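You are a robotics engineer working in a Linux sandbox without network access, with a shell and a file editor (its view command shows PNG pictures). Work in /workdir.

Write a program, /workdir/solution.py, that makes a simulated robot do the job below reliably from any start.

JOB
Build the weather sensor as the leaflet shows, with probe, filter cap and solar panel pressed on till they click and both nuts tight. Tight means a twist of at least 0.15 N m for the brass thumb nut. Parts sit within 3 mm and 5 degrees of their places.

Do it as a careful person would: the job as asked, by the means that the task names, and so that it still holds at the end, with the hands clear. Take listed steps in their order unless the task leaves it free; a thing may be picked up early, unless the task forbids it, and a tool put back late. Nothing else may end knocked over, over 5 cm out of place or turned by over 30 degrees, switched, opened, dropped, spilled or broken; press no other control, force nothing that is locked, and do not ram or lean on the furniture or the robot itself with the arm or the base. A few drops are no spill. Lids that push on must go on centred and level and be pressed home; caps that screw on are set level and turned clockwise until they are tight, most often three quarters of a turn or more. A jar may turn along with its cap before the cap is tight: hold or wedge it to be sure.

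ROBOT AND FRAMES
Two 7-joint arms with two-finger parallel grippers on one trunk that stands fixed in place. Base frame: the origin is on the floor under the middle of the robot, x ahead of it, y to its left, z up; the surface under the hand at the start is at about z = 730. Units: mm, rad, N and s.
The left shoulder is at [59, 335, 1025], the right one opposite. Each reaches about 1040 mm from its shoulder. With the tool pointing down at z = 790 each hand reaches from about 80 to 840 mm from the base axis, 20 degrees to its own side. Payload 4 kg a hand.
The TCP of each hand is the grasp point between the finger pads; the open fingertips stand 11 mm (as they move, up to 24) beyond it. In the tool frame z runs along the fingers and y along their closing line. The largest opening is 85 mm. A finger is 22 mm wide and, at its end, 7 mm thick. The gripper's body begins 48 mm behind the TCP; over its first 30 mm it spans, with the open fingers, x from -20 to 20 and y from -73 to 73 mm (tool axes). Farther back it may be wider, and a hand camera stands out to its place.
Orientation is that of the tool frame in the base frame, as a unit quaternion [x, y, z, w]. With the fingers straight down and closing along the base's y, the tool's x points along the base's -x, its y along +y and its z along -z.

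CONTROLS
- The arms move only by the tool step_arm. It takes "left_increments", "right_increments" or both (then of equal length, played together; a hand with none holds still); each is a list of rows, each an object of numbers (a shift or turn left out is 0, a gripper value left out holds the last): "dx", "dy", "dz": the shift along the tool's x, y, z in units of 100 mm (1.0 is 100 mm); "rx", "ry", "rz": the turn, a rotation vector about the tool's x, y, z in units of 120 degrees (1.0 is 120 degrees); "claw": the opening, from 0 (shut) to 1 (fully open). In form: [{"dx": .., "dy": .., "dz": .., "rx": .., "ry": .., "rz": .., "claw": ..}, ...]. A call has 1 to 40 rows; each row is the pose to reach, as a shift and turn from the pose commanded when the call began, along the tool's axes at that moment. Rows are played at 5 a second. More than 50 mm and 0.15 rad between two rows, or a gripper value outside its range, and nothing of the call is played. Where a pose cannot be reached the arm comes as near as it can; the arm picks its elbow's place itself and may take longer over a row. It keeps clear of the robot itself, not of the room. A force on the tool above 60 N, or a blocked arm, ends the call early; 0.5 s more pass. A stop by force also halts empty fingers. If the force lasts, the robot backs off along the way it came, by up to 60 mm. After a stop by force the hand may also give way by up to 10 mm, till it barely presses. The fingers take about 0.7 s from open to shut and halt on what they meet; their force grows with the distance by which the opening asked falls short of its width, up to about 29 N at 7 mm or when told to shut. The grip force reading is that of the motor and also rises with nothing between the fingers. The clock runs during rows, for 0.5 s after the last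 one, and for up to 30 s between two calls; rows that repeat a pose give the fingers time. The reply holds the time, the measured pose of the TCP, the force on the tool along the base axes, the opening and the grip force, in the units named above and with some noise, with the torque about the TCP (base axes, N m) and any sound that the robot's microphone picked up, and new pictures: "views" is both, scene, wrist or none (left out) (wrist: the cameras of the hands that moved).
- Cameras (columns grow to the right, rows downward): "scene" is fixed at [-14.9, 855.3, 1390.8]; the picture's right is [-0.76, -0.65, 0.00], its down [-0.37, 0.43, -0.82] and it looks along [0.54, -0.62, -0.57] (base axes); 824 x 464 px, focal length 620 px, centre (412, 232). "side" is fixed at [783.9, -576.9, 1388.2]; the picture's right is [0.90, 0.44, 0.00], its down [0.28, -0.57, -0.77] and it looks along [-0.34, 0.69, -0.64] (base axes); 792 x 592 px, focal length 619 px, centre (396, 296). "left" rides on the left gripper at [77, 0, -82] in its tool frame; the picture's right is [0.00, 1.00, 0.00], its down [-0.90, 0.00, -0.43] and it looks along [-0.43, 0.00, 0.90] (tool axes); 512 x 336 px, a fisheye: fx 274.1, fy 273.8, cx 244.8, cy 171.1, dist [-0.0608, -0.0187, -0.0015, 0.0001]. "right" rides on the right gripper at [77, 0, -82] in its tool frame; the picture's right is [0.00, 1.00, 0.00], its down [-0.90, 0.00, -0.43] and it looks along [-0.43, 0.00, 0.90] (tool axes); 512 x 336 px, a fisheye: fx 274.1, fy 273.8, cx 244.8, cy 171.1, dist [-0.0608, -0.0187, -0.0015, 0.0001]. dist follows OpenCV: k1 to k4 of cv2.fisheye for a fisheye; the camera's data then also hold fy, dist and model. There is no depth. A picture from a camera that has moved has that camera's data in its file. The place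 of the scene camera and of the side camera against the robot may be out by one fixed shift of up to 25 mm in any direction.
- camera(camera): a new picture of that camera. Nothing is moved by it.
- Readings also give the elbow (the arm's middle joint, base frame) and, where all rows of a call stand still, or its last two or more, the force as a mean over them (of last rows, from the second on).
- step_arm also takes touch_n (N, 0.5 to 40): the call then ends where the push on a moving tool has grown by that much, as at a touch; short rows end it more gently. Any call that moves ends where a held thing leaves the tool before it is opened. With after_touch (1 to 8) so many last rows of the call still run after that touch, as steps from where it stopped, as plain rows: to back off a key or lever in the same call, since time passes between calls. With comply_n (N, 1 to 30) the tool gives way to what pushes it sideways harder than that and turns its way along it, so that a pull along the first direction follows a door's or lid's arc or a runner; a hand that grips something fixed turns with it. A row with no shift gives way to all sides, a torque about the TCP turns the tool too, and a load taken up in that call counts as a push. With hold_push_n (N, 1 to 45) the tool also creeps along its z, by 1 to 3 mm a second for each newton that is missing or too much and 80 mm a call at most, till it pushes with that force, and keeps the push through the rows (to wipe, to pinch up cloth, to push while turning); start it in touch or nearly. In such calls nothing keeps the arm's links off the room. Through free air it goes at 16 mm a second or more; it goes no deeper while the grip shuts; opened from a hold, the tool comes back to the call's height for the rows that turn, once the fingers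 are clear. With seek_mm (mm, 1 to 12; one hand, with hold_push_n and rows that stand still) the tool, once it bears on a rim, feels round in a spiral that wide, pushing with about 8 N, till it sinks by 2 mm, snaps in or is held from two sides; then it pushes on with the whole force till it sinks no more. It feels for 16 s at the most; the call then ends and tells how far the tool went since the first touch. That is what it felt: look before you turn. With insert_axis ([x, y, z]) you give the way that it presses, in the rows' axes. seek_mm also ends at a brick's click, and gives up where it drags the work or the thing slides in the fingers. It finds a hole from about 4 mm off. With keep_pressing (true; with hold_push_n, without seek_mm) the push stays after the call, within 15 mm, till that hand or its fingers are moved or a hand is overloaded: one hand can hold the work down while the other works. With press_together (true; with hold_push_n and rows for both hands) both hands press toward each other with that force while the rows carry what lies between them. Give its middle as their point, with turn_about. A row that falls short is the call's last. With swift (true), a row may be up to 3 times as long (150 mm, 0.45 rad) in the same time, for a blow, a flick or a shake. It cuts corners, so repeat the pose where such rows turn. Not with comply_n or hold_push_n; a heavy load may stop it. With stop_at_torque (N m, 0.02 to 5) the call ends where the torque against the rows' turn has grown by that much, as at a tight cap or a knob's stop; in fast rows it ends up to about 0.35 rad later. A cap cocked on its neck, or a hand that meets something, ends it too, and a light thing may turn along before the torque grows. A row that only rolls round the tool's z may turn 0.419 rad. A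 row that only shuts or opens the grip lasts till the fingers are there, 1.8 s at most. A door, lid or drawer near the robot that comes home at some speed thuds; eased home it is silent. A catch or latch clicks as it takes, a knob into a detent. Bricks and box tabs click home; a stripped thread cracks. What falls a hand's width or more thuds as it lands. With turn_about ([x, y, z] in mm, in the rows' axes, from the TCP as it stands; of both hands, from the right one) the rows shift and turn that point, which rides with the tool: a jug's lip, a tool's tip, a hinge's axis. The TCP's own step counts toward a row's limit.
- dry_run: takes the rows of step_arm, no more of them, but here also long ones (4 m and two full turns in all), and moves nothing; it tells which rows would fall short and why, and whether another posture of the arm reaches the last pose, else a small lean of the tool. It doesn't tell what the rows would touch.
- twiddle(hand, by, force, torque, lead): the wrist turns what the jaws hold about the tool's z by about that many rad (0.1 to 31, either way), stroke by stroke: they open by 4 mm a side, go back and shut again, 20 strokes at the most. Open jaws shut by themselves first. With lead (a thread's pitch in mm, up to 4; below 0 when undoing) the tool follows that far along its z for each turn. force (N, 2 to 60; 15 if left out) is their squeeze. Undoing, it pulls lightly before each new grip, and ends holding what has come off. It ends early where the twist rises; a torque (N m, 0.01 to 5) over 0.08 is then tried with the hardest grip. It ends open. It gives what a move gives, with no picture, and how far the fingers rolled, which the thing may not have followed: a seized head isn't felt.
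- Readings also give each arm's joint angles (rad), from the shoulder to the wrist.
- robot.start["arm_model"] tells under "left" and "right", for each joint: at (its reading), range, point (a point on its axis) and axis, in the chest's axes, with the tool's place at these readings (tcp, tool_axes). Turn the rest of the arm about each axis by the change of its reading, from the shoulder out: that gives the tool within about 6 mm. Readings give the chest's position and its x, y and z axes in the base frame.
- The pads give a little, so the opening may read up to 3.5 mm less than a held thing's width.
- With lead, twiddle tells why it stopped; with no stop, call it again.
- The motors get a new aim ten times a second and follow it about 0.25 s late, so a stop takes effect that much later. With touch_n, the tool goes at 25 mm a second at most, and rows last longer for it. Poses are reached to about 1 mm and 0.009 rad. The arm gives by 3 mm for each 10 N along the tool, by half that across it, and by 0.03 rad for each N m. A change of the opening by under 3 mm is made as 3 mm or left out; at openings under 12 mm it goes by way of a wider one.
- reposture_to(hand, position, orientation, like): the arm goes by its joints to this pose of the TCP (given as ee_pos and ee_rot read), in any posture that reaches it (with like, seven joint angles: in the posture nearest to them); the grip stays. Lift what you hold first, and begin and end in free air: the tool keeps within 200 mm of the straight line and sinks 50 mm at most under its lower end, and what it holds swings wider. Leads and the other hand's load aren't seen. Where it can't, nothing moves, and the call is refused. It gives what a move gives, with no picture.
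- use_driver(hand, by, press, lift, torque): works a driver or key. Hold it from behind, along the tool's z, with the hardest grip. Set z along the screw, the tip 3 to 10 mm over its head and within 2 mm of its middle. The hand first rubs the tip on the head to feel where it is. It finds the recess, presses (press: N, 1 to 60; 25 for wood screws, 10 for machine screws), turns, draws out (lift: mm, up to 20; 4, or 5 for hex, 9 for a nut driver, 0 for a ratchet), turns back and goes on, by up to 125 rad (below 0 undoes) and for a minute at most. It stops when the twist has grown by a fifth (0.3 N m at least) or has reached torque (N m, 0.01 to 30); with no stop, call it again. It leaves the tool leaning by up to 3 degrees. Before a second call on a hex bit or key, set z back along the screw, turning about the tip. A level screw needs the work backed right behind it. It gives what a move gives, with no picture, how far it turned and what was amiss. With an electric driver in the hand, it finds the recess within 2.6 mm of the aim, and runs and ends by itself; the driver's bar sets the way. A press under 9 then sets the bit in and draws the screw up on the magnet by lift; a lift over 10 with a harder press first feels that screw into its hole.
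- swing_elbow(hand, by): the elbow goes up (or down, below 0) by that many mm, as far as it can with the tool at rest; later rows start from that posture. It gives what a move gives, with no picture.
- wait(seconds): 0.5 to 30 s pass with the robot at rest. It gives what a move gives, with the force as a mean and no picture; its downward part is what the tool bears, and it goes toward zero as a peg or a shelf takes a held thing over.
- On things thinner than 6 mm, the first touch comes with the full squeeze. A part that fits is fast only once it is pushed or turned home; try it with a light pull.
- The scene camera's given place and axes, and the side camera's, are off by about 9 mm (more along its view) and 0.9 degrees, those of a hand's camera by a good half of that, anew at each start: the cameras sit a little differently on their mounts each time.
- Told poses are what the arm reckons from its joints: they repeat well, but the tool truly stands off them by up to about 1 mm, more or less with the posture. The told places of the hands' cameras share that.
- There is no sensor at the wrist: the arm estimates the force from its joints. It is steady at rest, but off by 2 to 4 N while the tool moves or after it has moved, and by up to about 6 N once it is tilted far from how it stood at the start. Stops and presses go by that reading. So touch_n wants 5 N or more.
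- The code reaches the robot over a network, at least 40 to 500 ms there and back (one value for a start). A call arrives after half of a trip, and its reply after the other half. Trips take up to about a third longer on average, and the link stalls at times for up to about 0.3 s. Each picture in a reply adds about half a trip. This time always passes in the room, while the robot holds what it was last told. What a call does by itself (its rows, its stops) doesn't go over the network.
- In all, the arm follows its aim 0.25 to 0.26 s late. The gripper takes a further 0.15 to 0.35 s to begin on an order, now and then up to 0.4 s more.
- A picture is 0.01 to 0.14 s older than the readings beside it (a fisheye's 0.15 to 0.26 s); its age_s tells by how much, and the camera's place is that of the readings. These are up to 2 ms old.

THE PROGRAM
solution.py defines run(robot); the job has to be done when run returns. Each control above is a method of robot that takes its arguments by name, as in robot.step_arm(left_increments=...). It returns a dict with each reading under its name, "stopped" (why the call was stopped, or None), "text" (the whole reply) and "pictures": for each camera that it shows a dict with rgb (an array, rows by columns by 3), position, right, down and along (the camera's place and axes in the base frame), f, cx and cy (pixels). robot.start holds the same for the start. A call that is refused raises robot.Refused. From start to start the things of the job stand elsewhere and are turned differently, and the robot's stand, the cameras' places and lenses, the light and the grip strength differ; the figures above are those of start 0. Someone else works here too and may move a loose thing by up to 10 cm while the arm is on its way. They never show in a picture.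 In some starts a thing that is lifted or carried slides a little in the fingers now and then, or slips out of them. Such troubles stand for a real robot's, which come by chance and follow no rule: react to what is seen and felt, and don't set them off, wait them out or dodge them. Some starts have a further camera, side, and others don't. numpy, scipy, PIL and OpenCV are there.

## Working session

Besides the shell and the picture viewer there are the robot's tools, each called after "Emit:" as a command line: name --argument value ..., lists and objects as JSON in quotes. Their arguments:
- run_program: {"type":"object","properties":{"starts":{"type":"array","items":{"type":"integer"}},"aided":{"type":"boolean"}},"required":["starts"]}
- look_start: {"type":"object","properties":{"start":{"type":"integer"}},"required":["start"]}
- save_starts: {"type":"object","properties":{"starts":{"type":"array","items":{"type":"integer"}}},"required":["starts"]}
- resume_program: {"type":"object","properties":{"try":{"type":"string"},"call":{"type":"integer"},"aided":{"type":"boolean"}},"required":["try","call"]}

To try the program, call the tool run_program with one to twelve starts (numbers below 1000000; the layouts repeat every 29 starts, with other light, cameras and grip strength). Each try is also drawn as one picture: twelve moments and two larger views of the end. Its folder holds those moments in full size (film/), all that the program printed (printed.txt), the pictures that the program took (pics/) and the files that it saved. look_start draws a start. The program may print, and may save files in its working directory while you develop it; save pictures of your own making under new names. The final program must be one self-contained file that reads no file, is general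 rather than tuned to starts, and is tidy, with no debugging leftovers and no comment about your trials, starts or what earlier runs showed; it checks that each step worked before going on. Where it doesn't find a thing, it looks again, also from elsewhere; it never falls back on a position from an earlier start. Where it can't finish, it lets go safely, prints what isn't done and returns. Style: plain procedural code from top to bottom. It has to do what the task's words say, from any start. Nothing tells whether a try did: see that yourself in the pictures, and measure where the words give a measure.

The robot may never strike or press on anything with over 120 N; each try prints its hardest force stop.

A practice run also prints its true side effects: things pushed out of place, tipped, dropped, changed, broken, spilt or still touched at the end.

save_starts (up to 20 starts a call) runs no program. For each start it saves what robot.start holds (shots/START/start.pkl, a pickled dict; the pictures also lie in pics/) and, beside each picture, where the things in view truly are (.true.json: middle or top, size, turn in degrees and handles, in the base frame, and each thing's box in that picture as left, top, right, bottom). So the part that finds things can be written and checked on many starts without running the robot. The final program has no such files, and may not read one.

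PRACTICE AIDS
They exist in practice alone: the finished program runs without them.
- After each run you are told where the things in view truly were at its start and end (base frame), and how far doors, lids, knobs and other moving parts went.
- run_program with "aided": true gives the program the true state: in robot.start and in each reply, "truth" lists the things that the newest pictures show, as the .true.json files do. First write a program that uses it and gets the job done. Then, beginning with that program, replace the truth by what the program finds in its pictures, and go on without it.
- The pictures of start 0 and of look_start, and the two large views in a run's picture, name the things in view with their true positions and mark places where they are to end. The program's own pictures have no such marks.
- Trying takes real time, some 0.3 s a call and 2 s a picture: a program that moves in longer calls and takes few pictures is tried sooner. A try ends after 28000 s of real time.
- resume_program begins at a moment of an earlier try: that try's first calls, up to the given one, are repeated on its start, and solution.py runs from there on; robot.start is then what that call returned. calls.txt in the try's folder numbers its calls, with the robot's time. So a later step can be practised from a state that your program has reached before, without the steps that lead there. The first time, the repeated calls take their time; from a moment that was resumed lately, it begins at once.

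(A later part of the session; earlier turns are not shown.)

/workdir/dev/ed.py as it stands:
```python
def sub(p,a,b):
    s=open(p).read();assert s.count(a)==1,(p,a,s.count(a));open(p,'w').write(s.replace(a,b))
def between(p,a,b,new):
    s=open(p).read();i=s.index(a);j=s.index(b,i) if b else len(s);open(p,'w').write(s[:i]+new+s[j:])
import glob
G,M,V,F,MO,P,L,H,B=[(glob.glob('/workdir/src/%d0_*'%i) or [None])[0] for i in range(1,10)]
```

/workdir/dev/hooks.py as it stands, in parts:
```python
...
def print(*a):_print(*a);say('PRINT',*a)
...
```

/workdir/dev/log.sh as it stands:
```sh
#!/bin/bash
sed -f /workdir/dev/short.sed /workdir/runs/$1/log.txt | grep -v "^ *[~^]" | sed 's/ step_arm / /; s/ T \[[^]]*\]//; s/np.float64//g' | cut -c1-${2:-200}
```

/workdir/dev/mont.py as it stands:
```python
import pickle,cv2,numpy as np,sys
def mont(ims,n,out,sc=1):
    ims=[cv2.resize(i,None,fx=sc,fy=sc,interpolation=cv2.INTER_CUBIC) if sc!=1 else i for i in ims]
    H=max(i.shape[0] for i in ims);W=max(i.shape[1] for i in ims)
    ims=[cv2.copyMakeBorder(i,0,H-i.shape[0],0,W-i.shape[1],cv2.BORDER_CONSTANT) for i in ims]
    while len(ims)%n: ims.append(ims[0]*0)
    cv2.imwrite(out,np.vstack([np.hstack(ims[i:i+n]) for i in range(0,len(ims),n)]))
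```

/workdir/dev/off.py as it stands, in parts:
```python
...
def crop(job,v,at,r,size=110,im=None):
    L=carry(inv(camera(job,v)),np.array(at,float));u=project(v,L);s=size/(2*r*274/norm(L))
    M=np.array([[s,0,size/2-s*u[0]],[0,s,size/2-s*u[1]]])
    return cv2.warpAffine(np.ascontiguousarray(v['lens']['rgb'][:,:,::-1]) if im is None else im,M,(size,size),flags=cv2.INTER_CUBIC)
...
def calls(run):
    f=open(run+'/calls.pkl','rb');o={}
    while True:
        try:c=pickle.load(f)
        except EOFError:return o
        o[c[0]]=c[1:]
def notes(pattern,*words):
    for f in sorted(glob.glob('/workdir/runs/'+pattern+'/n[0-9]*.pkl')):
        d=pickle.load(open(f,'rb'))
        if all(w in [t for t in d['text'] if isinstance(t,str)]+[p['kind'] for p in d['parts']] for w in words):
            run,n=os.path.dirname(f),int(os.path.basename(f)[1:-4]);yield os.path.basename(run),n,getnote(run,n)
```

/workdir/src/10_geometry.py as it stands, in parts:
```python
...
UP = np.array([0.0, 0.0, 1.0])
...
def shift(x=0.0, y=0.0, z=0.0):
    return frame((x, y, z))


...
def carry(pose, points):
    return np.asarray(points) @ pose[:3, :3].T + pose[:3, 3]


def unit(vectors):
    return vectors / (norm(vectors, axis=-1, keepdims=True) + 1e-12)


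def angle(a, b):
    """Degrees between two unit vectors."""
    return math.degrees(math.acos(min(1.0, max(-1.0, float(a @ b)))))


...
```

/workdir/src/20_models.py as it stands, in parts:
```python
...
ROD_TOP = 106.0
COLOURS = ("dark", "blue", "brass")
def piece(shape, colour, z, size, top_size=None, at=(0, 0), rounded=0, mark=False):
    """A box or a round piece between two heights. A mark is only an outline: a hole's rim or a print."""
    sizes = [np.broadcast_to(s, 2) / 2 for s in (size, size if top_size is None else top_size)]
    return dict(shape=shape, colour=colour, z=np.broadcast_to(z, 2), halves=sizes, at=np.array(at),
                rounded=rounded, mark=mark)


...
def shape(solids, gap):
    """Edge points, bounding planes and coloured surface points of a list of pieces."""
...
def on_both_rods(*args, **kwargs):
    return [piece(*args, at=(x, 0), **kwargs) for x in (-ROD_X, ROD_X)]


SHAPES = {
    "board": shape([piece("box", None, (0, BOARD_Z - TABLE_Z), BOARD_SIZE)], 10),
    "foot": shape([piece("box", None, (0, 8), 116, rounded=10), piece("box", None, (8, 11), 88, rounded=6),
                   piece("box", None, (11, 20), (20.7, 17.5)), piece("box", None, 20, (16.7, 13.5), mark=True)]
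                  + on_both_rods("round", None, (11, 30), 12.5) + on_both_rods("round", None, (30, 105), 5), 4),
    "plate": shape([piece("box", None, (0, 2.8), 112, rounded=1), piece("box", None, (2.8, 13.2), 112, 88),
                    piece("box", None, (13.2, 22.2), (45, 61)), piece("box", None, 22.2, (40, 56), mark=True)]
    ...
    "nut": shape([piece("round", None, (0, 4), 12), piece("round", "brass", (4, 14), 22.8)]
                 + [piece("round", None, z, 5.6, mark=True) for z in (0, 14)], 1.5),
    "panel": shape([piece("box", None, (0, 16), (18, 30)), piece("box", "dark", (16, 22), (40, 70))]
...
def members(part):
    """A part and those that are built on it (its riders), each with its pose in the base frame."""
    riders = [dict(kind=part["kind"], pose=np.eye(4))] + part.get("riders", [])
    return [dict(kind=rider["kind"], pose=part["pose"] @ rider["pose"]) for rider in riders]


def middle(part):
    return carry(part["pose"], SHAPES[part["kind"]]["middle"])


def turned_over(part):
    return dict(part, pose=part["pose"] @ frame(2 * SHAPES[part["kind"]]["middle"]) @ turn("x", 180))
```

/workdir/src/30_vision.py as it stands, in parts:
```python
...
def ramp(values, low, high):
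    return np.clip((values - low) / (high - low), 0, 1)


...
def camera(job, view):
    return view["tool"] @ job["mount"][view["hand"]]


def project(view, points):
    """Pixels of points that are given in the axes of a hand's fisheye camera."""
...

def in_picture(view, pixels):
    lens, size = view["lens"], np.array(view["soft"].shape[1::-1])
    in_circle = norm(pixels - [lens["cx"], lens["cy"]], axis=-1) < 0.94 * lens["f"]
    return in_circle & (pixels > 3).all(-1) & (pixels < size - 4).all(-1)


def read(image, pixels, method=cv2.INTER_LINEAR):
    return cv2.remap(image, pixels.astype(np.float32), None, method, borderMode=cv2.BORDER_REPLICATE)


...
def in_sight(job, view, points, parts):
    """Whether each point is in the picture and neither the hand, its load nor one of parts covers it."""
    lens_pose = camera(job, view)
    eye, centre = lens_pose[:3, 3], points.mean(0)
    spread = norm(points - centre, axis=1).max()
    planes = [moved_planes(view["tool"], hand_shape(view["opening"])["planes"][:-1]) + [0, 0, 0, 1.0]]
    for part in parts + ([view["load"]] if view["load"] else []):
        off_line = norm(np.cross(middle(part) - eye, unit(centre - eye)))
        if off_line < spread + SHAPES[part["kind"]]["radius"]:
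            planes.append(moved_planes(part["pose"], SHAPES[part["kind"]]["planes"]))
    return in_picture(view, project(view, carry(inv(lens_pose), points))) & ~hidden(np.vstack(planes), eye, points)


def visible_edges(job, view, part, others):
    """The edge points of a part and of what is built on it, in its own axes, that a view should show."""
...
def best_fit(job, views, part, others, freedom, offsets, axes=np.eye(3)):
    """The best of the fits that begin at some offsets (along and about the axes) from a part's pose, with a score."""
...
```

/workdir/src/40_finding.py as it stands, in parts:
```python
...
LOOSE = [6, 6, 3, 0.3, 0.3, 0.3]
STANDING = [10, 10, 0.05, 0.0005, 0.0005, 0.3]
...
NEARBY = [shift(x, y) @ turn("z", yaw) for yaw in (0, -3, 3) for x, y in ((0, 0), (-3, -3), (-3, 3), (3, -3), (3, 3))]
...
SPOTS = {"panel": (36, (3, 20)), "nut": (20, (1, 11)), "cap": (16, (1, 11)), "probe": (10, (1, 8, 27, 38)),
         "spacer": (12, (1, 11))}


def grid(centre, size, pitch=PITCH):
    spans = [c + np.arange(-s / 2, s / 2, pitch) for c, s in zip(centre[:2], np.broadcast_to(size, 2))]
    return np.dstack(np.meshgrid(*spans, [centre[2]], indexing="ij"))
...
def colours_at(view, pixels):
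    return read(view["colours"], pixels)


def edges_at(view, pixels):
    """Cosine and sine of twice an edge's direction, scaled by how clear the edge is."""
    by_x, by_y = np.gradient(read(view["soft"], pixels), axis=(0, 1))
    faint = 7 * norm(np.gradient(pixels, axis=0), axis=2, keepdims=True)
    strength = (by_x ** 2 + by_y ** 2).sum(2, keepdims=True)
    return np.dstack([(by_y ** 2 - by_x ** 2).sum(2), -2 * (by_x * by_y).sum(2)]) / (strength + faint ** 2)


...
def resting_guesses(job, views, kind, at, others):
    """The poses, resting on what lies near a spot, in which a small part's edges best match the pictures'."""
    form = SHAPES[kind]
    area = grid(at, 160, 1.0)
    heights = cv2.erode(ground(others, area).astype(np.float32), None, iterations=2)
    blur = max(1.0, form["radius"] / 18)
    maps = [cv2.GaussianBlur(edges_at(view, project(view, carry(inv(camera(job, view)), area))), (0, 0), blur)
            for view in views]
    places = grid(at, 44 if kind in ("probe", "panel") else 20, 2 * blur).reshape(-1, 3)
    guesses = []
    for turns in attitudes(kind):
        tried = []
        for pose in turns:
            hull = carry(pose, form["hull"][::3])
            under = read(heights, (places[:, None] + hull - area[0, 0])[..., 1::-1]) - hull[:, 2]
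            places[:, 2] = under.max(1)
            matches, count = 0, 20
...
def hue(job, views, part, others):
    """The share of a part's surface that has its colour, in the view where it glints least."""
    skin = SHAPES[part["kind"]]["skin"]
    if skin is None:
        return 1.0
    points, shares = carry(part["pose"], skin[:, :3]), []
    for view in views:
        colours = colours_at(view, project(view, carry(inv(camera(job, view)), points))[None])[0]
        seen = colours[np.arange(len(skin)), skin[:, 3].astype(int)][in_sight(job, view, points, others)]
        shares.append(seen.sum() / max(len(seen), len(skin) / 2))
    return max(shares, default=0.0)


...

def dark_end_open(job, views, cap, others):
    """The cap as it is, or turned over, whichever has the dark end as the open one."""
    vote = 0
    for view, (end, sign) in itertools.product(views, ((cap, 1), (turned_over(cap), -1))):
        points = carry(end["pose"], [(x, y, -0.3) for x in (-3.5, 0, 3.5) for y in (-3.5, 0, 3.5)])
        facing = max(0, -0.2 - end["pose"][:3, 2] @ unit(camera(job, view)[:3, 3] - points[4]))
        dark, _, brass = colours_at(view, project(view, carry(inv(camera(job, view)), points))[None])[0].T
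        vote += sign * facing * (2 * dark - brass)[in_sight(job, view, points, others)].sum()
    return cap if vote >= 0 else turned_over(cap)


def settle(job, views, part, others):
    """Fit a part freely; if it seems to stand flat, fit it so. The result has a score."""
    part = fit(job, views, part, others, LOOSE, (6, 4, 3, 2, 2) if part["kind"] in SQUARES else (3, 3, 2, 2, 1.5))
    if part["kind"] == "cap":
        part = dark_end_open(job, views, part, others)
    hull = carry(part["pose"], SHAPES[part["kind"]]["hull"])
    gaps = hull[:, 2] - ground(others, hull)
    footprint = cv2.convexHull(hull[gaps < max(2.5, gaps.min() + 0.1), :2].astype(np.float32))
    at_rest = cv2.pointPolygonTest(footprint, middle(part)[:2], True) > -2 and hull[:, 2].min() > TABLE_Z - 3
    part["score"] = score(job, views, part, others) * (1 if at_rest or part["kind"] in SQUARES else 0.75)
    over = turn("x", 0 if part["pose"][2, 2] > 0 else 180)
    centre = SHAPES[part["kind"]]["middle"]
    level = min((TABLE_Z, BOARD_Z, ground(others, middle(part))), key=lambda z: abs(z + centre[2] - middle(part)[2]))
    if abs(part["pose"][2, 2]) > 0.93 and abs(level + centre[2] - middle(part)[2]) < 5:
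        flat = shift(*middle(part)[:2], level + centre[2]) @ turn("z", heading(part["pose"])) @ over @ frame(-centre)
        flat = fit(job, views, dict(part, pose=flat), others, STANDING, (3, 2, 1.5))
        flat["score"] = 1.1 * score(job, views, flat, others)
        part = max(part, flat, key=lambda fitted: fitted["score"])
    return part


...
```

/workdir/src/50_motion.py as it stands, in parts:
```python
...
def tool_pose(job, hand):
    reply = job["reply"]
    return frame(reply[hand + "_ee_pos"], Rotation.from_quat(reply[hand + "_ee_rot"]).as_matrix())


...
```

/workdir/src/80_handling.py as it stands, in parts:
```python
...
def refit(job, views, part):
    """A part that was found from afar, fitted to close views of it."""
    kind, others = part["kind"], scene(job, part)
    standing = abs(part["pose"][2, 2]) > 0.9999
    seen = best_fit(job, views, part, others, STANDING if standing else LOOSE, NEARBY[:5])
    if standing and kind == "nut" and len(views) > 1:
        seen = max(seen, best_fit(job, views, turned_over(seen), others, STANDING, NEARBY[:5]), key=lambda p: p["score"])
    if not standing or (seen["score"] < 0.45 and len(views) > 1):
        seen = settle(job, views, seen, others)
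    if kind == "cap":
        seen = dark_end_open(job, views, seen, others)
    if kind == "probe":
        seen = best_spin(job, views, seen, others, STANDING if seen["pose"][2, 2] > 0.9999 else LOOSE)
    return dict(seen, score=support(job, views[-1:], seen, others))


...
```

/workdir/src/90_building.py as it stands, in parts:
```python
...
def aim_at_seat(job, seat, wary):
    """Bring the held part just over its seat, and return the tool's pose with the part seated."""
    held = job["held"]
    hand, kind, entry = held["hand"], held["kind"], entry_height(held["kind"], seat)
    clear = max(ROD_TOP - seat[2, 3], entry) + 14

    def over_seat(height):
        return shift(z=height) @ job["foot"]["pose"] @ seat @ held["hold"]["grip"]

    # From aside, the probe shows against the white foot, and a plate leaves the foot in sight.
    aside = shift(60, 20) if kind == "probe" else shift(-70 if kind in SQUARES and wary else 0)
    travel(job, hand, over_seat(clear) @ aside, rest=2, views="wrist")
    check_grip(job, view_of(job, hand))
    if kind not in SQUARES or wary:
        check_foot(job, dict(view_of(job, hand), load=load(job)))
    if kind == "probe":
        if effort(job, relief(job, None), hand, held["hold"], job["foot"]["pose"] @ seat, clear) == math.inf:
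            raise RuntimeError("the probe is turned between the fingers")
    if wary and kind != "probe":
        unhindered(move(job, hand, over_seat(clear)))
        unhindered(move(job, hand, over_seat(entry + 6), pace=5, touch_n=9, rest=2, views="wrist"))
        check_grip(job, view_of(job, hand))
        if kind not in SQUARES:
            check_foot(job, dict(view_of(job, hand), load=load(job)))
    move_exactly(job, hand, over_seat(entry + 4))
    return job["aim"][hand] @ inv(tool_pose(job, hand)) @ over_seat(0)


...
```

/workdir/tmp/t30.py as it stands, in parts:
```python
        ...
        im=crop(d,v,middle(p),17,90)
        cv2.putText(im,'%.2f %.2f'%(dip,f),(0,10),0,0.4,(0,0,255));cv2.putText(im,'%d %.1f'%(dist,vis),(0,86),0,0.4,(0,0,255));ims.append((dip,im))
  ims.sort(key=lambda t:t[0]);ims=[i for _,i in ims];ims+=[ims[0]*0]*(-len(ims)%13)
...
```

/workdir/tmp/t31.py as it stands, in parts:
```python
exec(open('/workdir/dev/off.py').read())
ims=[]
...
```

View /workdir/tmp/a.png

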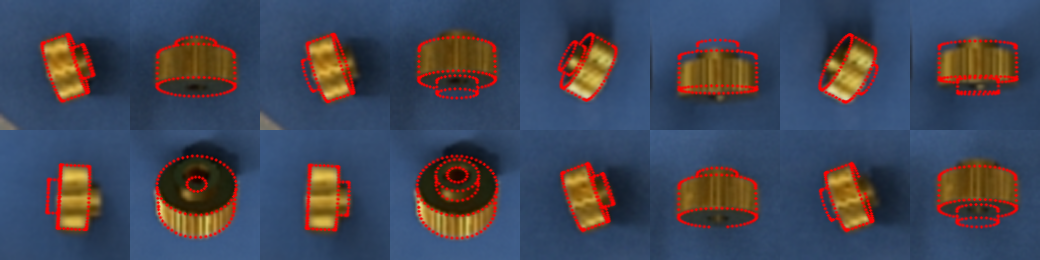

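```bash
cd /workdir && python - <<'E'
exec(open('dev/ed.py').read())
sub(V,'''def in_picture(view, pixels):''','''def pixels_of(job, view, points):
    return project(view, carry(inv(camera(job, view)), points))


def in_picture(view, pixels):''')
sub(V,'''    lens_pose = camera(job, view)
    eye, centre = lens_pose[:3, 3], points.mean(0)
''','''    eye, centre = camera(job, view)[:3, 3], points.mean(0)
''')
sub(V,"project(view, carry(inv(lens_pose), points))) &","pixels_of(job, view, points)) &")
sub(F,'''    maps = [cv2.GaussianBlur(edges_at(view, project(view, carry(inv(camera(job, view)), area))), (0, 0), blur)
            for view in views]
''','''    maps = [cv2.GaussianBlur(edges_at(view, pixels_of(job, view, area)), (0, 0), blur) for view in views]
''')
sub(F,"colours = colours_at(view, project(view, carry(inv(camera(job, view)), points))[None])[0]","colours = colours_at(view, pixels_of(job, view, [points]))[0]")
between(F,'def dark_end_open','def settle','''def end_vote(job, view, part, others):
    """How clearly a view shows a cap's or a nut's ends as its pose has them; below zero, the other way round."""
    faces, radii, least = STRIPES[part["kind"]]
    eye = carry(inv(part["pose"]), camera(job, view)[:3, 3]) - SHAPES[part["kind"]]["middle"]
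    facing, around = unit(eye)[2], math.atan2(eye[1], eye[0]) + np.linspace(-0.6, 0.6, 7)
    outward = np.c_[np.cos(around), np.sin(around), np.zeros(7)]
    if part["kind"] == "nut" and abs(part["pose"][2, 2]) < 0.5:
        points = carry(part["pose"], [2 * outward + (faces[0] - 2) * UP, 2 * outward + (faces[1] + 2) * UP])
        below, above = colours_at(view, pixels_of(job, view, points))[..., COLOURS.index("brass")].mean(1)
        vote = (below - above) * (abs(facing) < 0.3)
    else:
        points = carry(part["pose"], np.linspace(*radii, 20)[:, None, None] * outward + faces[int(facing > 0)] * UP)
        shades = read(view["soft"], pixels_of(job, view, points), cv2.INTER_CUBIC)[..., :2].mean((1, 2)) + 1
        sides = np.minimum(np.maximum.accumulate(shades), np.maximum.accumulate(shades[::-1])[::-1])
        vote = -facing * ramp(abs(facing), 0.3, 0.6) * min(1, (1 - min(shades / sides)) / least - 1)
    return vote * in_sight(job, view, points.reshape(-1, 3), others).all() * (200 / norm(eye)) ** 6


def right_way_round(job, views, part, others):
    """The part as it is, or turned over if the views show its ends so."""
    if part["kind"] not in STRIPES or sum(end_vote(job, view, part, others) for view in views) >= 0:
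        return part
    on_its_rim = part["kind"] == "nut" and abs(part["pose"][2, 2]) < 0.5
    return turned_over(dict(part, pose=part["pose"] @ shift(z=4 * on_its_rim)))


''')
sub(F,'''    if part["kind"] == "cap":
        part = dark_end_open(job, views, part, others)
''','''    part = right_way_round(job, views, part, others)
''')
sub(F,'''         "spacer": (12, (1, 11))}
''','''         "spacer": (12, (1, 11))}
# The lower face of these parts shows a dark stripe: the cap's bore, the wall of the nut's collar. For each: the heights
# of its two faces, the radii between which the stripe lies, and the share by which it is darker at the least.
STRIPES = {"cap": ((-0.3, 19.8), (-7, 7), 0.3), "nut": ((3.7, 14.3), (3, 9.5), 0.05)}
''')
between(H,'''    if standing and kind == "nut" and len''','''    if kind == "probe":
        seen = best_spin''','''    if kind in STRIPES:
        seen = best_fit(job, views, right_way_round(job, views, seen, others), others, freedom, NEARBY[:5])
    if not standing or (seen["score"] < 0.45 and len(views) > 1):
        seen = settle(job, views, seen, others)
''')
sub(H,'''    seen = best_fit(job, views, part, others, STANDING if standing else LOOSE, NEARBY[:5])
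''','''    freedom = STANDING if standing else LOOSE
    seen = best_fit(job, views, part, others, freedom, NEARBY[:5])
''')
sub(M,'''    "plate": shape(''','''    "rod tips": shape(on_both_rods("round", None, (ROD_TOP - 0.1, ROD_TOP), 4.2), 1.5),
    "plate": shape(''')
E
cat > tmp/t32.py <<'E'
exec(open('/workdir/dev/off.py').read())
ims=[]
for kind in('nut','cap'):
  for run,n,d in notes('01[68]*','inspect',kind):
    p=d['parts'][0];job=dict(d,board=d['others'][0],foot=d['others'][1],loose=d['others'][2:])
    r=[refit(job,d['views'],q) for q in(p,turned_over(p))]
    im=crop(d,d['views'][-1],middle(p),17,70)
    cv2.putText(im,'%d %d'%tuple(angle(q['pose'][:3,2],UP) for q in r),(0,10),0,0.4,(0,0,255));cv2.putText(im,'%.2f %.2f'%tuple(q['score'] for q in r),(0,66),0,0.4,(0,0,255));ims.append((angle(r[0]['pose'][:3,2],UP),im))
ims.sort(key=lambda t:t[0]);mont([i for _,i in ims],15,'tmp/a.png')
E
python tmp/t32.py
```

```text
(no output)
```

View /workdir/tmp/a.png

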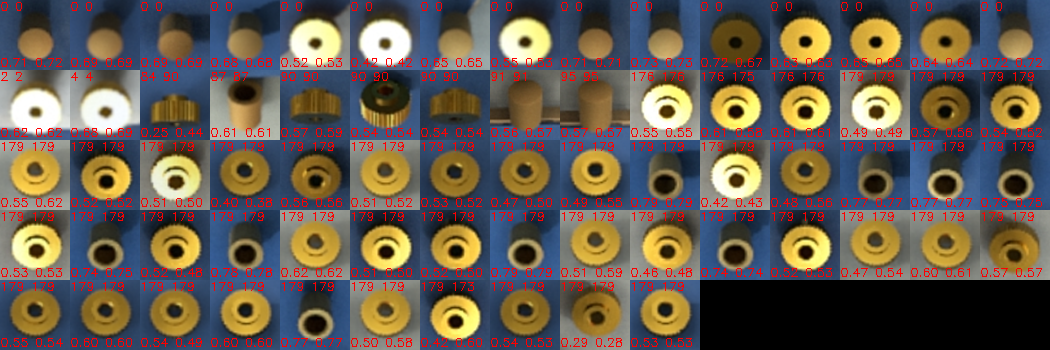

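```bash
cd /workdir && python - <<'E'
exec(open('dev/ed.py').read())
sub(M,'''[piece("round", None, z, 5.6, mark=True) for z in (0, 14)]''','''[piece("round", None, z, bore, mark=True) for z, bore in ((0, 7.2), (14, 5.7))]''')
E
cat > tmp/t33.py <<'E'
exec(open('/workdir/dev/off.py').read())
ims=[];ref=None;last=None
OFF=[shift(x,y) for x,y in((0,0),(-1,-1),(-1,1),(1,-1),(1,1))]
for run,n,d in notes(sys.argv[1],'foot'):
    if d['text'][0]!='foot':continue
    p=d['parts'][0];k=len(p['riders'])
    if k<2:continue
    if last!=run:ref=p['pose'];last=run
    v=d['views'][0]
    t=best_fit(d,[v],dict(kind='rod tips',pose=p['pose']),d['others']+members(p)[1:],[1,1,0.05,0.0005,0.0005,0.02],OFF)
    e=visible_edges(d,v,t,d['others']+members(p)[1:])
    R=lambda P:' '.join('%4.1f'%x for x in (carry(inv(ref)@P,[(-34,0,106),(34,0,106)])-[(-34,0,106),(34,0,106)])[:,:2].ravel())
    print(n,k,(v['load'] or {}).get('kind','-')[:3],'%.2f'%p['score'],R(p['pose']),'|',len(e),'%.2f'%t['score'],R(t['pose']))
    for x in(-34,34):
        at=carry(t['pose'],(x,0,106));im=crop(d,v,at,7,56);cv2.circle(im,(28,28),1,(0,0,255),-1);cv2.putText(im,str(n),(0,9),0,0.35,(0,0,255));ims.append(im)
mont(ims,20,'tmp/a.png')
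E
python tmp/t33.py 018_start86
```

```text
Traceback (most recent call last):
  File "/workdir/tmp/t33.py", line 16, in <module>
    mont(ims,20,'tmp/a.png')
    ~~~~^^^^^^^^^^^^^^^^^^^^
  File "/workdir/dev/mont.py", line 4, in mont
    H=max(i.shape[0] for i in ims);W=max(i.shape[1] for i in ims)
ValueError: max() iterable argument is empty
```

View /workdir/tmp/a.png

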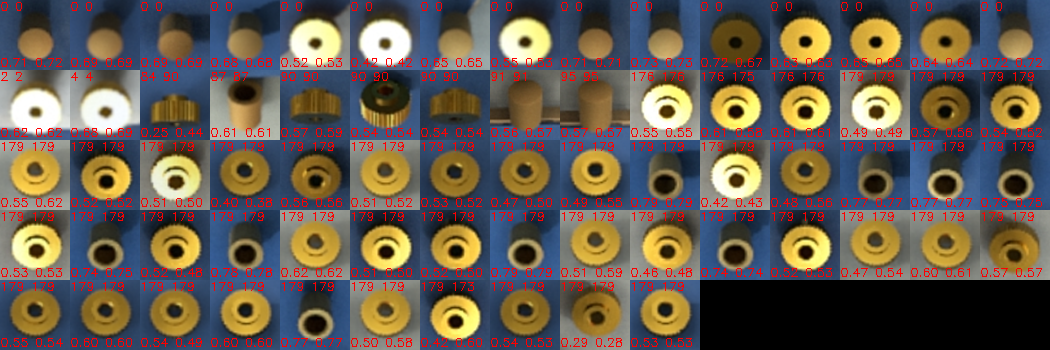

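```bash
cd /workdir && python tmp/t33.py 018_start78
```

```text
38 2 - 0.68 -0.0 -0.0 -0.0 -0.0 | 45 0.65 -0.4  0.5 -0.4  0.0
43 3 - 0.70  0.0 -0.2  0.0 -0.2 | 68 0.88  0.1 -0.0  0.1 -0.0
47 3 spa 0.69 -0.3 -0.1 -0.3  0.1 | 34 0.93 -0.2  0.3 -0.2 -0.3
49 3 spa 0.71  0.1  0.4  0.1  0.4 | 34 0.86  0.1  0.6  0.1  1.1
50 4 - 0.66 -0.0  0.1 -0.0  0.3 | 51 0.89 -0.2  0.5 -0.2 -0.0
54 4 spa 0.70 -0.2  0.2 -0.2  0.4 | 68 0.81 -0.5  0.4 -0.5  0.4
55 5 - 0.72  0.1 -0.0  0.1  0.2 | 68 0.74 -0.1  0.3 -0.1  0.2
59 6 - 0.62  0.1 -0.4  0.1 -0.1 | 68 0.30  0.0 -0.3  0.0 -0.3
64 6 spa 0.62 -0.2 -0.0 -0.2  0.1 | 44 0.89 -0.3  0.4 -0.3  0.1
66 6 spa 0.60 -0.7 -0.7 -0.7 -0.1 | 34 0.90 -0.8 -0.3 -0.8  0.6
68 6 spa 0.62 -0.5 -0.6 -0.5 -0.0 | 0 0.00 -0.5 -0.6 -0.5 -0.0
69 7 - 0.61 -0.6 -0.7 -0.6 -0.2 | 34 0.82 -0.8 -0.1 -0.8  0.7
73 7 spa 0.69 -0.5 -0.8 -0.6 -0.2 | 68 0.73 -0.9 -0.0 -0.9  0.3
74 8 - 0.66 -0.4 -0.7 -0.4 -0.2 | 68 0.69 -0.8 -0.0 -0.8  0.2
78 9 - 0.65 -0.3 -1.2 -0.4 -0.7 | 68 0.41 -1.0 -1.0 -1.0 -0.5
82 9 spa 0.61 -0.7 -0.7 -0.7 -0.1 | 68 0.88 -0.6  0.2 -0.6  0.7
84 9 spa 0.61 -0.5 -0.7 -0.5 -0.1 | 63 0.79 -0.5  0.6 -0.5  1.1
85 10 - 0.59 -0.6 -1.1 -0.6 -0.5 | 68 0.92 -0.6 -0.3 -0.6  0.3
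90 10 spa 0.73 -0.2 -1.0 -0.3 -0.5 | 68 0.74 -0.5 -0.1 -0.5  0.4
92 10 spa 0.72  0.4 -1.9  0.4 -0.7 | 62 0.66 -0.2 -1.0 -0.2  0.2
94 10 spa 0.73  0.6 -1.4  0.6 -0.2 | 34 0.80 -0.2 -0.7 -0.2  0.7
95 11 - 0.70 -0.8 -0.5 -0.8  0.5 | 68 0.66 -0.2 -0.7 -0.2  0.5
101 12 - 0.59 -1.0 -1.0 -1.0  0.0 | 68 0.59 -0.1 -0.8 -0.1  0.1
123 12 nut 0.47 -1.0 -1.1 -1.0 -0.0 | 43 0.42  0.2 -2.5  0.2 -0.3
125 12 nut 0.46 -0.5 -1.2 -0.5 -0.2 | 34 0.60  0.7 -0.3  0.7  0.5
127 12 nut 0.52 -0.7 -1.3 -0.8 -0.2 | 51 0.47  0.2 -0.4  0.2 -0.0
129 12 nut 0.50 -0.8 -1.0 -0.8 -0.2 | 47 0.48  0.0 -0.3  0.0 -0.1
131 12 nut 0.49 -0.9 -0.9 -0.9  0.0 | 34 0.65  0.5 -0.7  0.5  0.4
133 12 nut 0.51 -0.9 -1.1 -0.9  0.0 | 48 0.45  0.4 -0.6  0.4  0.8
135 12 nut 0.51 -0.9 -1.0 -0.9  0.1 | 34 0.67  0.3 -0.9  0.3  0.4
144 12 nut 0.52 -0.7 -0.7 -0.7  0.3 | 50 0.51  0.3 -1.6  0.3  0.5
146 12 nut 0.50 -0.8 -0.9 -0.8  0.3 | 34 0.66  0.2 -0.7  0.2  0.7
147 12 - 0.58 -1.3 -1.2 -1.3  0.2 | 68 0.21  0.1 -2.2  0.1 -0.2
171 13 nut 0.58 -1.1 -0.9 -1.1  0.0 | 31 0.28 -2.9 -1.8 -2.9 -0.5
172 13 - 0.59 -0.9 -1.0 -0.9 -0.1 | 34 0.15 -0.9 -2.2 -0.9 -1.8
177 14 pan 0.60 -1.2 -1.1 -1.2 -0.3 | 0 0.00 -1.2 -1.1 -1.2 -0.3
179 14 pan 0.41 -1.3 -1.0 -1.3  0.3 | 0 0.00 -1.3 -1.0 -1.3  0.3
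180 15 - 0.57 -1.3 -1.5 -1.3 -0.2 | 0 0.00 -1.3 -1.5 -1.3 -0.2
```

View /workdir/tmp/a.png

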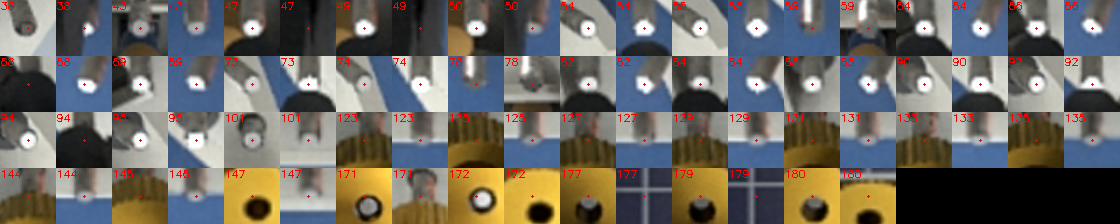

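```bash
cd /workdir && for r in 018_start78 018_start69 018_start58 018_start86; do echo == $r; dev/log.sh $r 130 | grep -E "STEP|SCAN (probe|panel|cap)|tap|down (True|False) -?[0-9.]* of|pressed|pushed|snap" | awk '/tap/{n++; if(n<=3)print; next}{n=0;print}' | head -${N:-48}; done | cut -c1-110 | head -110
```

```text
== 018_start78
STEP 0 probe call 40 t 84.3 real 178
 SCAN probe x+ T-1.1(-1,-2,-2)
 SCAN probe x- T-1.4(-3,-2,-2)
 SCAN probe y+ T-1.2(-1,-1,-3)
 SCAN probe y- T-1.1(-0,-1,-3)
 SCAN probe r+ T-1.2(-1,-2,-3)
 SCAN probe r- T-1.1(-1,-0,-1)
 tap [0. 0.] False -5.5
 down True 1.2 of 9
 pressed 0.8
 ! 243 t546.7 heard: snap | F [-6.5, 4.4, 32.8] op 0.0
 pushed -0.5 True
STEP 1 cap call 244 t 547.8 real 936
 SCAN cap x+ T-1.3(-1,1,-3)
 SCAN cap x- -3.9(-2,1,-2) -3.7(-1,0,-1) T-1.6(-0,2,1)
 SCAN cap y+ T-1.1(-2,-1,-3)
 SCAN cap y- -3.8(0,0,-2) T-1.0(-1,3,-2)
 tap [0. 0.] False -5.5
 down True 1.4 of 11.5
 ! 295 t651.7 heard: snap | F [-3.9, -1.1, 16.8] op 15.8
 pressed -9.4
STEP 2 plate call 297 t 655.2 real 1126
 tap [0. 0.] False -4.9
 down True 0.0 of 76.0
STEP 3 spacer call 347 t 741.0 real 1272
 tap [0. 0.] False -4.2
 down True 0.6 of 73.5
STEP 4 spacer call 390 t 807.5 real 1384
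 tap [0. 0.] False -4.9
 down True -0.6 of 73.5
STEP 5 plate call 407 t 836.7 real 1433
 tap [0. 0.] False -5.2
 down True 0.4 of 55.5
STEP 6 spacer call 424 t 869.7 real 1482
 tap [0. 0.] False -1.6
 tap [0.9 0. ] False -8.9
 down True 17.4 of 53.0
 tap [0. 0.] False -5.0
 down True 0.6 of 53.0
STEP 7 spacer call 462 t 958.8 real 1589
 tap [0. 0.] False -5.7
 down True -1.0 of 53.0
STEP 8 plate call 479 t 985.5 real 1632
 tap [0. 0.] False -5.5
 down True -0.5 of 35.0
STEP 9 spacer call 498 t 1021.8 real 1688
 tap [0. 0.] False -5.9
 down True -0.7 of 32.5
== 018_start69
STEP 0 probe call 40 t 91.5 real 204
 SCAN probe x+ -1.0(-3,1,-5) T-1.0(-2,0,-0)
 SCAN probe x- -1.7(-2,0,-4) -1.5(-1,0,-4) -1.8(-1,1,-2) -1.7(-1,1,-3)
 SCAN probe y+ -5.7(-1,1,-1) -5.9(-2,-0,1) T-1.7(-1,-0,-1)
 SCAN probe y- -1.8(-3,1,-3) T-1.4(-1,1,-1)
 SCAN probe r+ -1.8(-2,0,-3) T-1.2(-2,-0,-0)
 SCAN probe r- -1.4(-2,1,-3) -1.1(-3,-0,-5) -1.0(-2,-0,-4) T-0.3(-2,-0,-0)
 tap [0. 0.] False -5.6
 down True 1.8 of 9
 ! 258 t573.0 heard: snap | F [-9.5, 2.6, 20.2] op 15.7
 pressed 0.6
STEP 1 cap call 260 t 577.1 real 1003
 SCAN cap x+ T0.5(-2,-0,-1)
 SCAN cap x- T0.2(-2,0,-1)
 SCAN cap y+ T0.4(-2,-0,-1)
 SCAN cap y- T0.2(-2,0,-1)
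 tap [0. 0.] True 0.0
 tap [0.9 0. ] True 0.1
 tap [-0.9 0. ] True -0.1
== 018_start58
STEP 0 probe call 40 t 95.9 real 200
== 018_start86
STEP 0 probe call 40 t 99.5 real 204
```

```bash
cd /workdir && for r in 015_start4 016_start61 016_start78 016_start86 016_start58; do echo == $r; dev/log.sh $r 130 | grep -E "STEP 1[234]|stroke|long|^ nut|PRINT.*nut" | head -40; done | cut -c1-100; dev/log.sh 018_start78 130 | grep -A40 "STEP 14" | cut -c1-120
```

```text
== 015_start4
STEP 12 nut call 250 t 543.3 real 2
 ! 273 twiddle t608.8 fingers rolled: 0.995 | strokes: 1 F [2.0, 0.1, 1.7] op 34.8
 ! 318 twiddle t741.8 fingers rolled: 0.908 | strokes: 1 F [1.5, -0.4, 1.7] op 34.0
 ! 321 twiddle t750.3 fingers rolled: 0.908 | strokes: 1 F [1.3, 0.0, 1.0] op 34.4
== 016_start61
STEP 12 nut call 345 t 745.3 real 1395
 nut 0.71 [ 1.6 -0. 7.7] n108
 long [-2.1, 1.7, 1.4] 22.9 [ 0.1 0.7 -1.4] 1126.0
 long [-5.6, 0.8, 0.4] 22.9 [ 0.3 0.3 -0.2] 1137.2
 long [-5.3, 0.7, -0.5] 22.1 [ 0.5 1.1 -0.6] 1148.4
 long [-6.3, 1.3, 0.8] 22.1 [-0. 1.1 -0.5] 1159.3
 long [-4.2, 0.6, 0.7] 22.1 [-0.1 1.2 -0.8] 1170.9
 long [-6.1, 0.4, 0.5] 22.1 [-0.1 0.9 -0. ] 1182.0
 nut 0.63 [1.1 0.7 4.2] n110
 stroke 70 [-0.7 0. -0.4] [-6.8, 3.5, 10.0] 0.06 1202.4
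 stroke 66 [-0.5 0.2 -2. ] [-0.2, -1.0, 2.2] 0.05 1209.6
 stroke 70 [-0.7 0.3 -0.5] [-2.2, 0.6, 10.4] 0.19 1216.7
 stroke 26 [-0.6 0.9 -1.7] [-0.1, -1.3, 1.3] -0.12 1222.7
 stroke 70 [-0.9 0.4 0.4] [-4.1, -0.6, 9.5] -0.09 1230.3
 stroke 69 [-0.9 0.4 -2. ] [-0.2, 0.4, 1.7] 0.14 1239.5
 stroke 70 [-1. 0.7 -1.2] [-3.0, 0.5, 10.8] 0.03 1245.6
 stroke 18 [-0.7 1. -1.8] [-0.4, 0.7, 1.0] -0.07 1251.1
 stroke 14 [-0.3 1. -1. ] [-0.4, 0.5, 1.5] -0.02 1255.1
 stroke 16 [ 1. 0.5 -1.2] [-1.0, 0.5, 1.0] -0.09 1259.1
 nut 0.62 [ 1.7 -0.4 2.8] n112
STEP 13 nut call 523 t 1266.8 real 2787
PRINT Stopped, as a part was not found. Not done: nut, panel.
== 016_start78
STEP 12 nut call 374 t 959.4 real 1599
PRINT Stopped, as too much went wrong. Not done: nut, nut, panel.
== 016_start86
PRINT Stopped, as too much went wrong. Not done: spacer, plate, spacer, spacer, plate, spacer, space
== 016_start58
STEP 14 panel call 1111 t 2535.5 real 3944
 PLAN panel [ 736. -142. 751.] tilt 0 right stand lean 15 cost 1.5
 inspect panel 0.66 0 0.3 0 0 0 -1.5 n174
 grasp 70.0 -0.1 -0.1 0.4 0.1 -0.2 0
 set down False 0.3 -0.2 0.6 -0.2 0 0.2
 PLAN panel [ 566. -109. 752.] tilt 0 left seat lean 0 cost 0.8
 inspect panel 0.74 -0.3 0.7 0 0 0 -0.3 n175
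 grasp 70.0 0.1 0 -0.2 0 0.1 -0.2
 grip 0.64 0.1 0.3 0.1 -0.2 0.1 0.4 n176
 foot 0.60 1 -0.3 -0.2 0 0 0 -0.1 n177
 SCAN panel x+ -3.5(-2,1,-3) -1.6(-1,1,-7) -1.2(-0,2,-7) T-0.1(-1,-0,-4)
 SCAN panel x- -4.8(1,2,-5) -3.4(1,0,-1) -4.3(0,-1,-2) -3.9(-2,1,-2)
 SCAN panel y+ T-0.3(-1,1,-4)
 SCAN panel y- T-0.1(0,0,-3)
 grip 0.68 -0.1 0.2 0.1 -0.2 -0.1 0.1 n178
 foot 0.41 2 -0.1 0.3 0 0 0 0.4 n179
 tap [0. 0.] False -4.7
 ! 1165 t2629.3 STOP r9 touch F [-0.6, -2.0, 3.2] op 70.0
 down True 1.0 of 12
 pressed 0.2
 foot 0.57 4 -0.1 -0.5 0 0 0 0 n180
 on seat 0.71 0.8 -0.1 -0.2 0 -0.6 0.2 n181
 ! 1171 t2646.5 STOP r12 touch F [-0.3, -2.0, 3.7] op 0.0
 ! 1172 t2649.5 heard: snap | F [-7.0, 4.0, 32.3] op 0.0
 pushed -0.9 True
PRINT The weather sensor is built.
END riders 15 t 2654.1 real 4262
```

```bash
cd /workdir && grep -h REFUSED runs/01[78]*/log.txt | sed 's/^ *! [0-9]* //' | cut -c1-260 | sed 's/[0-9.]\+/N/g' | sort | uniq -c; for r in 018_start78 018_start69; do dev/log.sh $r 140 | grep -B2 -A2 REFUSED | grep -v "^--" | cut -c1-90 | uniq -w 30 | head -24; done; cat > tmp/t34.py <<'E'
exec(open('/workdir/dev/off.py').read())
import re
for run in glob.glob('runs/01[78]*'):
    ns=sorted({int(m) for m in re.findall(r'! (\d+) reposture_to REFUSED',open(run+'/log.txt').read())})
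    C=calls(run)
    for n in ns:
        name,k,r=C[n];h=k.get('hand') or('left' if 'left_increments' in k else 'right')
        T=tool_pose(dict(reply=r),h);nx=C.get(n+1)
        print(run[5:],n,h,T[:3,3].round(),'z',T[:3,2].round(2),'wrist',carry(T,-309.5*UP).round(),np.round(r[h+'_joint angles'],1),'->',nx[0],np.round(nx[2][h+'_joint angles'],1))
E
python tmp/t34.py
```

```text
     25 reposture_to REFUSED it found no way there; nothing moved
 inspect cap 0.53 -2.0 -1.0 0.7 -1.0 3.4 0.4 n32
 grasp 15.8 0.1 -0.2 0.1 0 0 -0.3
 ! 254 reposture_to REFUSED it found no way there; nothing moved
 ! 258 t586.8 STOP r11 touch F [1.3, -0.5, 5.2] op 15.8
 set down True 0.4 -0.1 0 0.1 0 0.1
 inspect spacer 0.62 -1.3 -0.2 -0.1 -1.1 0.2 -11.7 n61
 grasp 12.9 -0.5 0.1 0.4 0.1 0.2 0
 ! 434 reposture_to REFUSED it found no way there; nothing moved
 ! 437 t908.0 STOP r11 touch F [-1.5, -1.8, 2.9] op 12.9
 set down True -0.3 -0.2 -0.6 -0.1 0 0
 inspect nut 0.51 0.3 0 -0.1 0 0 -0.2 n139
 grasp 22.1 0.1 -0.2 0.2 -0.1 0.2 0
 ! 870 reposture_to REFUSED it found no way there; nothing moved
 ! 873 t1873.0 STOP r11 touch F [-1.0, 0.0, 2.3] op 22.1
 set down True -0.9 0.1 -1.0 -0.1 0.2 -0.2
 inspect nut 0.60 -1.5 0.9 -0.8 0.4 2.0 2.2 n149
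 grasp 22.8 0 -0.2 0.1 0 0.1 0
 ! 965 reposture_to REFUSED it found no way there; nothing moved
 ! 966 reposture_to REFUSED it found no way there; nothing moved
 ! 967 reposture_to REFUSED it found no way there; nothing moved
 ! 968 reposture_to REFUSED it found no way there; nothing moved
 set down False -1.3 0.4 0.7 0.2 0.2 0
 PLAN nut [ 531. -104. 748.] tilt 0 left seat lean 0 cost 1.7
 inspect nut 0.44 -0.3 1.1 1.7 2.9 -2.6 -3.4 n167
 inspect cap 0.65 0.1 0.2 -0.1 0 -3.5 -0.9 n32
 grasp 16.0 0.2 0.1 0.2 0.1 -0.1 0.1
 ! 272 reposture_to REFUSED it found no way there; nothing moved
 ! 273 reposture_to REFUSED it found no way there; nothing moved
 ! 274 reposture_to REFUSED it found no way there; nothing moved
 ! 275 reposture_to REFUSED it found no way there; nothing moved
 ! 278 t617.5 STOP r11 touch F [-1.3, 0.6, 0.0] op 16.0
 set down True 1.2 0.2 -0.5 0.2 0.1 -0.1
018_start69 272 right [451. -79. 941.] z [-0.55  0.03 -0.84] wrist [ 620.  -87. 1200.] [ 0.4  0.8  0.   1.1 -0.3  1.8 -0.4] -> reposture_to [ 0.6  0.5 -0.   1.6  0.   1.  -0.1]
018_start69 273 right [463. -69. 915.] z [-0. -0. -1.] wrist [ 464.  -68. 1224.] [ 0.6  0.5 -0.   1.6  0.   1.  -0.1] -> reposture_to [ 0.6  0.5 -0.   1.6  0.   1.  -0.1]
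018_start69 274 right [451. -79. 915.] z [ 0. -0. -1.] wrist [ 451.  -78. 1224.] [ 0.6  0.5 -0.   1.6  0.   1.  -0.1] -> reposture_to [-0.2  0.4  0.   1.8 -0.   1.  -0.1]
018_start69 275 right [ 480. -440.  916.] z [-0. -0. -1.] wrist [ 480. -439. 1225.] [-0.2  0.4  0.   1.8 -0.   1.  -0.1] -> step_arm [ 1.2  0.4  0.1  2.3  1.7  0.8 -2.5]
018_start78 254 left [ 434. -203.  937.] z [ 0.51 -0.01 -0.86] wrist [ 276. -202. 1202.] [1.2 0.8 0.  1.2 0.6 1.  1.7] -> reposture_to [ 0.9  0.9  0.   0.8 -0.   1.4 -0. ]
018_start78 434 left [426.  70. 999.] z [ 0.87  0.16 -0.46] wrist [ 156.   20. 1141.] [ 1.3  0.4 -0.   2.2 -1.7 -1.1  0.6] -> step_arm [-0.2  1.  -0.8  1.  -2.8 -1.8  2.7]
018_start78 870 right [ 523. -100.  992.] z [ 0.84 -0.22 -0.5 ] wrist [ 263.  -32. 1147.] [ 1.   0.4  0.   2.1 -1.6 -0.9  0.7] -> step_arm [ 0.2  1.2 -0.8  0.5 -2.7 -2.   2.5]
018_start78 965 right [547. -99. 937.] z [-0.5  -0.   -0.86] wrist [ 703.  -99. 1204.] [ 0.3  1.1 -0.   0.6 -0.2  2.  -0.4] -> reposture_to [ 0.4  0.6 -0.   1.4  0.   1.1 -0.1]
018_start78 966 right [ 531. -102.  915.] z [-0.  0. -1.] wrist [ 531. -103. 1224.] [ 0.4  0.6 -0.   1.4  0.   1.1 -0.1] -> reposture_to [ 0.4  0.7 -0.   1.4  0.   1.1 -0.1]
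018_start78 967 right [ 548. -100.  914.] z [-0.  0. -1.] wrist [ 548. -101. 1224.] [ 0.4  0.7 -0.   1.4  0.   1.1 -0.1] -> reposture_to [-0.2  0.4  0.   1.8 -0.   1.  -0.1]
018_start78 968 right [ 479. -440.  915.] z [-0.   -0.01 -1.  ] wrist [ 480. -438. 1225.] [-0.2  0.4  0.   1.8 -0.   1.  -0.1] -> step_arm [ 1.   0.3  0.2  2.3  1.9  0.7 -2.6]
018_start78 1070 right [ 516. -103.  993.] z [ 0.86 -0.08 -0.5 ] wrist [ 250.  -78. 1148.] [ 1.   0.4  0.1  2.2 -1.4 -0.8  0.6] -> step_arm [-0.1  1.1 -0.9  0.9 -2.8 -1.7  2. ]
018_start86 52 left [523. 219. 951.] z [ 0.64 -0.01 -0.77] wrist [ 326.  221. 1189.] [ 0.3  0.2 -0.1  2.2 -1.6 -0.2  1.3] -> step_arm [-0.6  1.4 -1.4  0.4 -2.7 -1.8  1.6]
```

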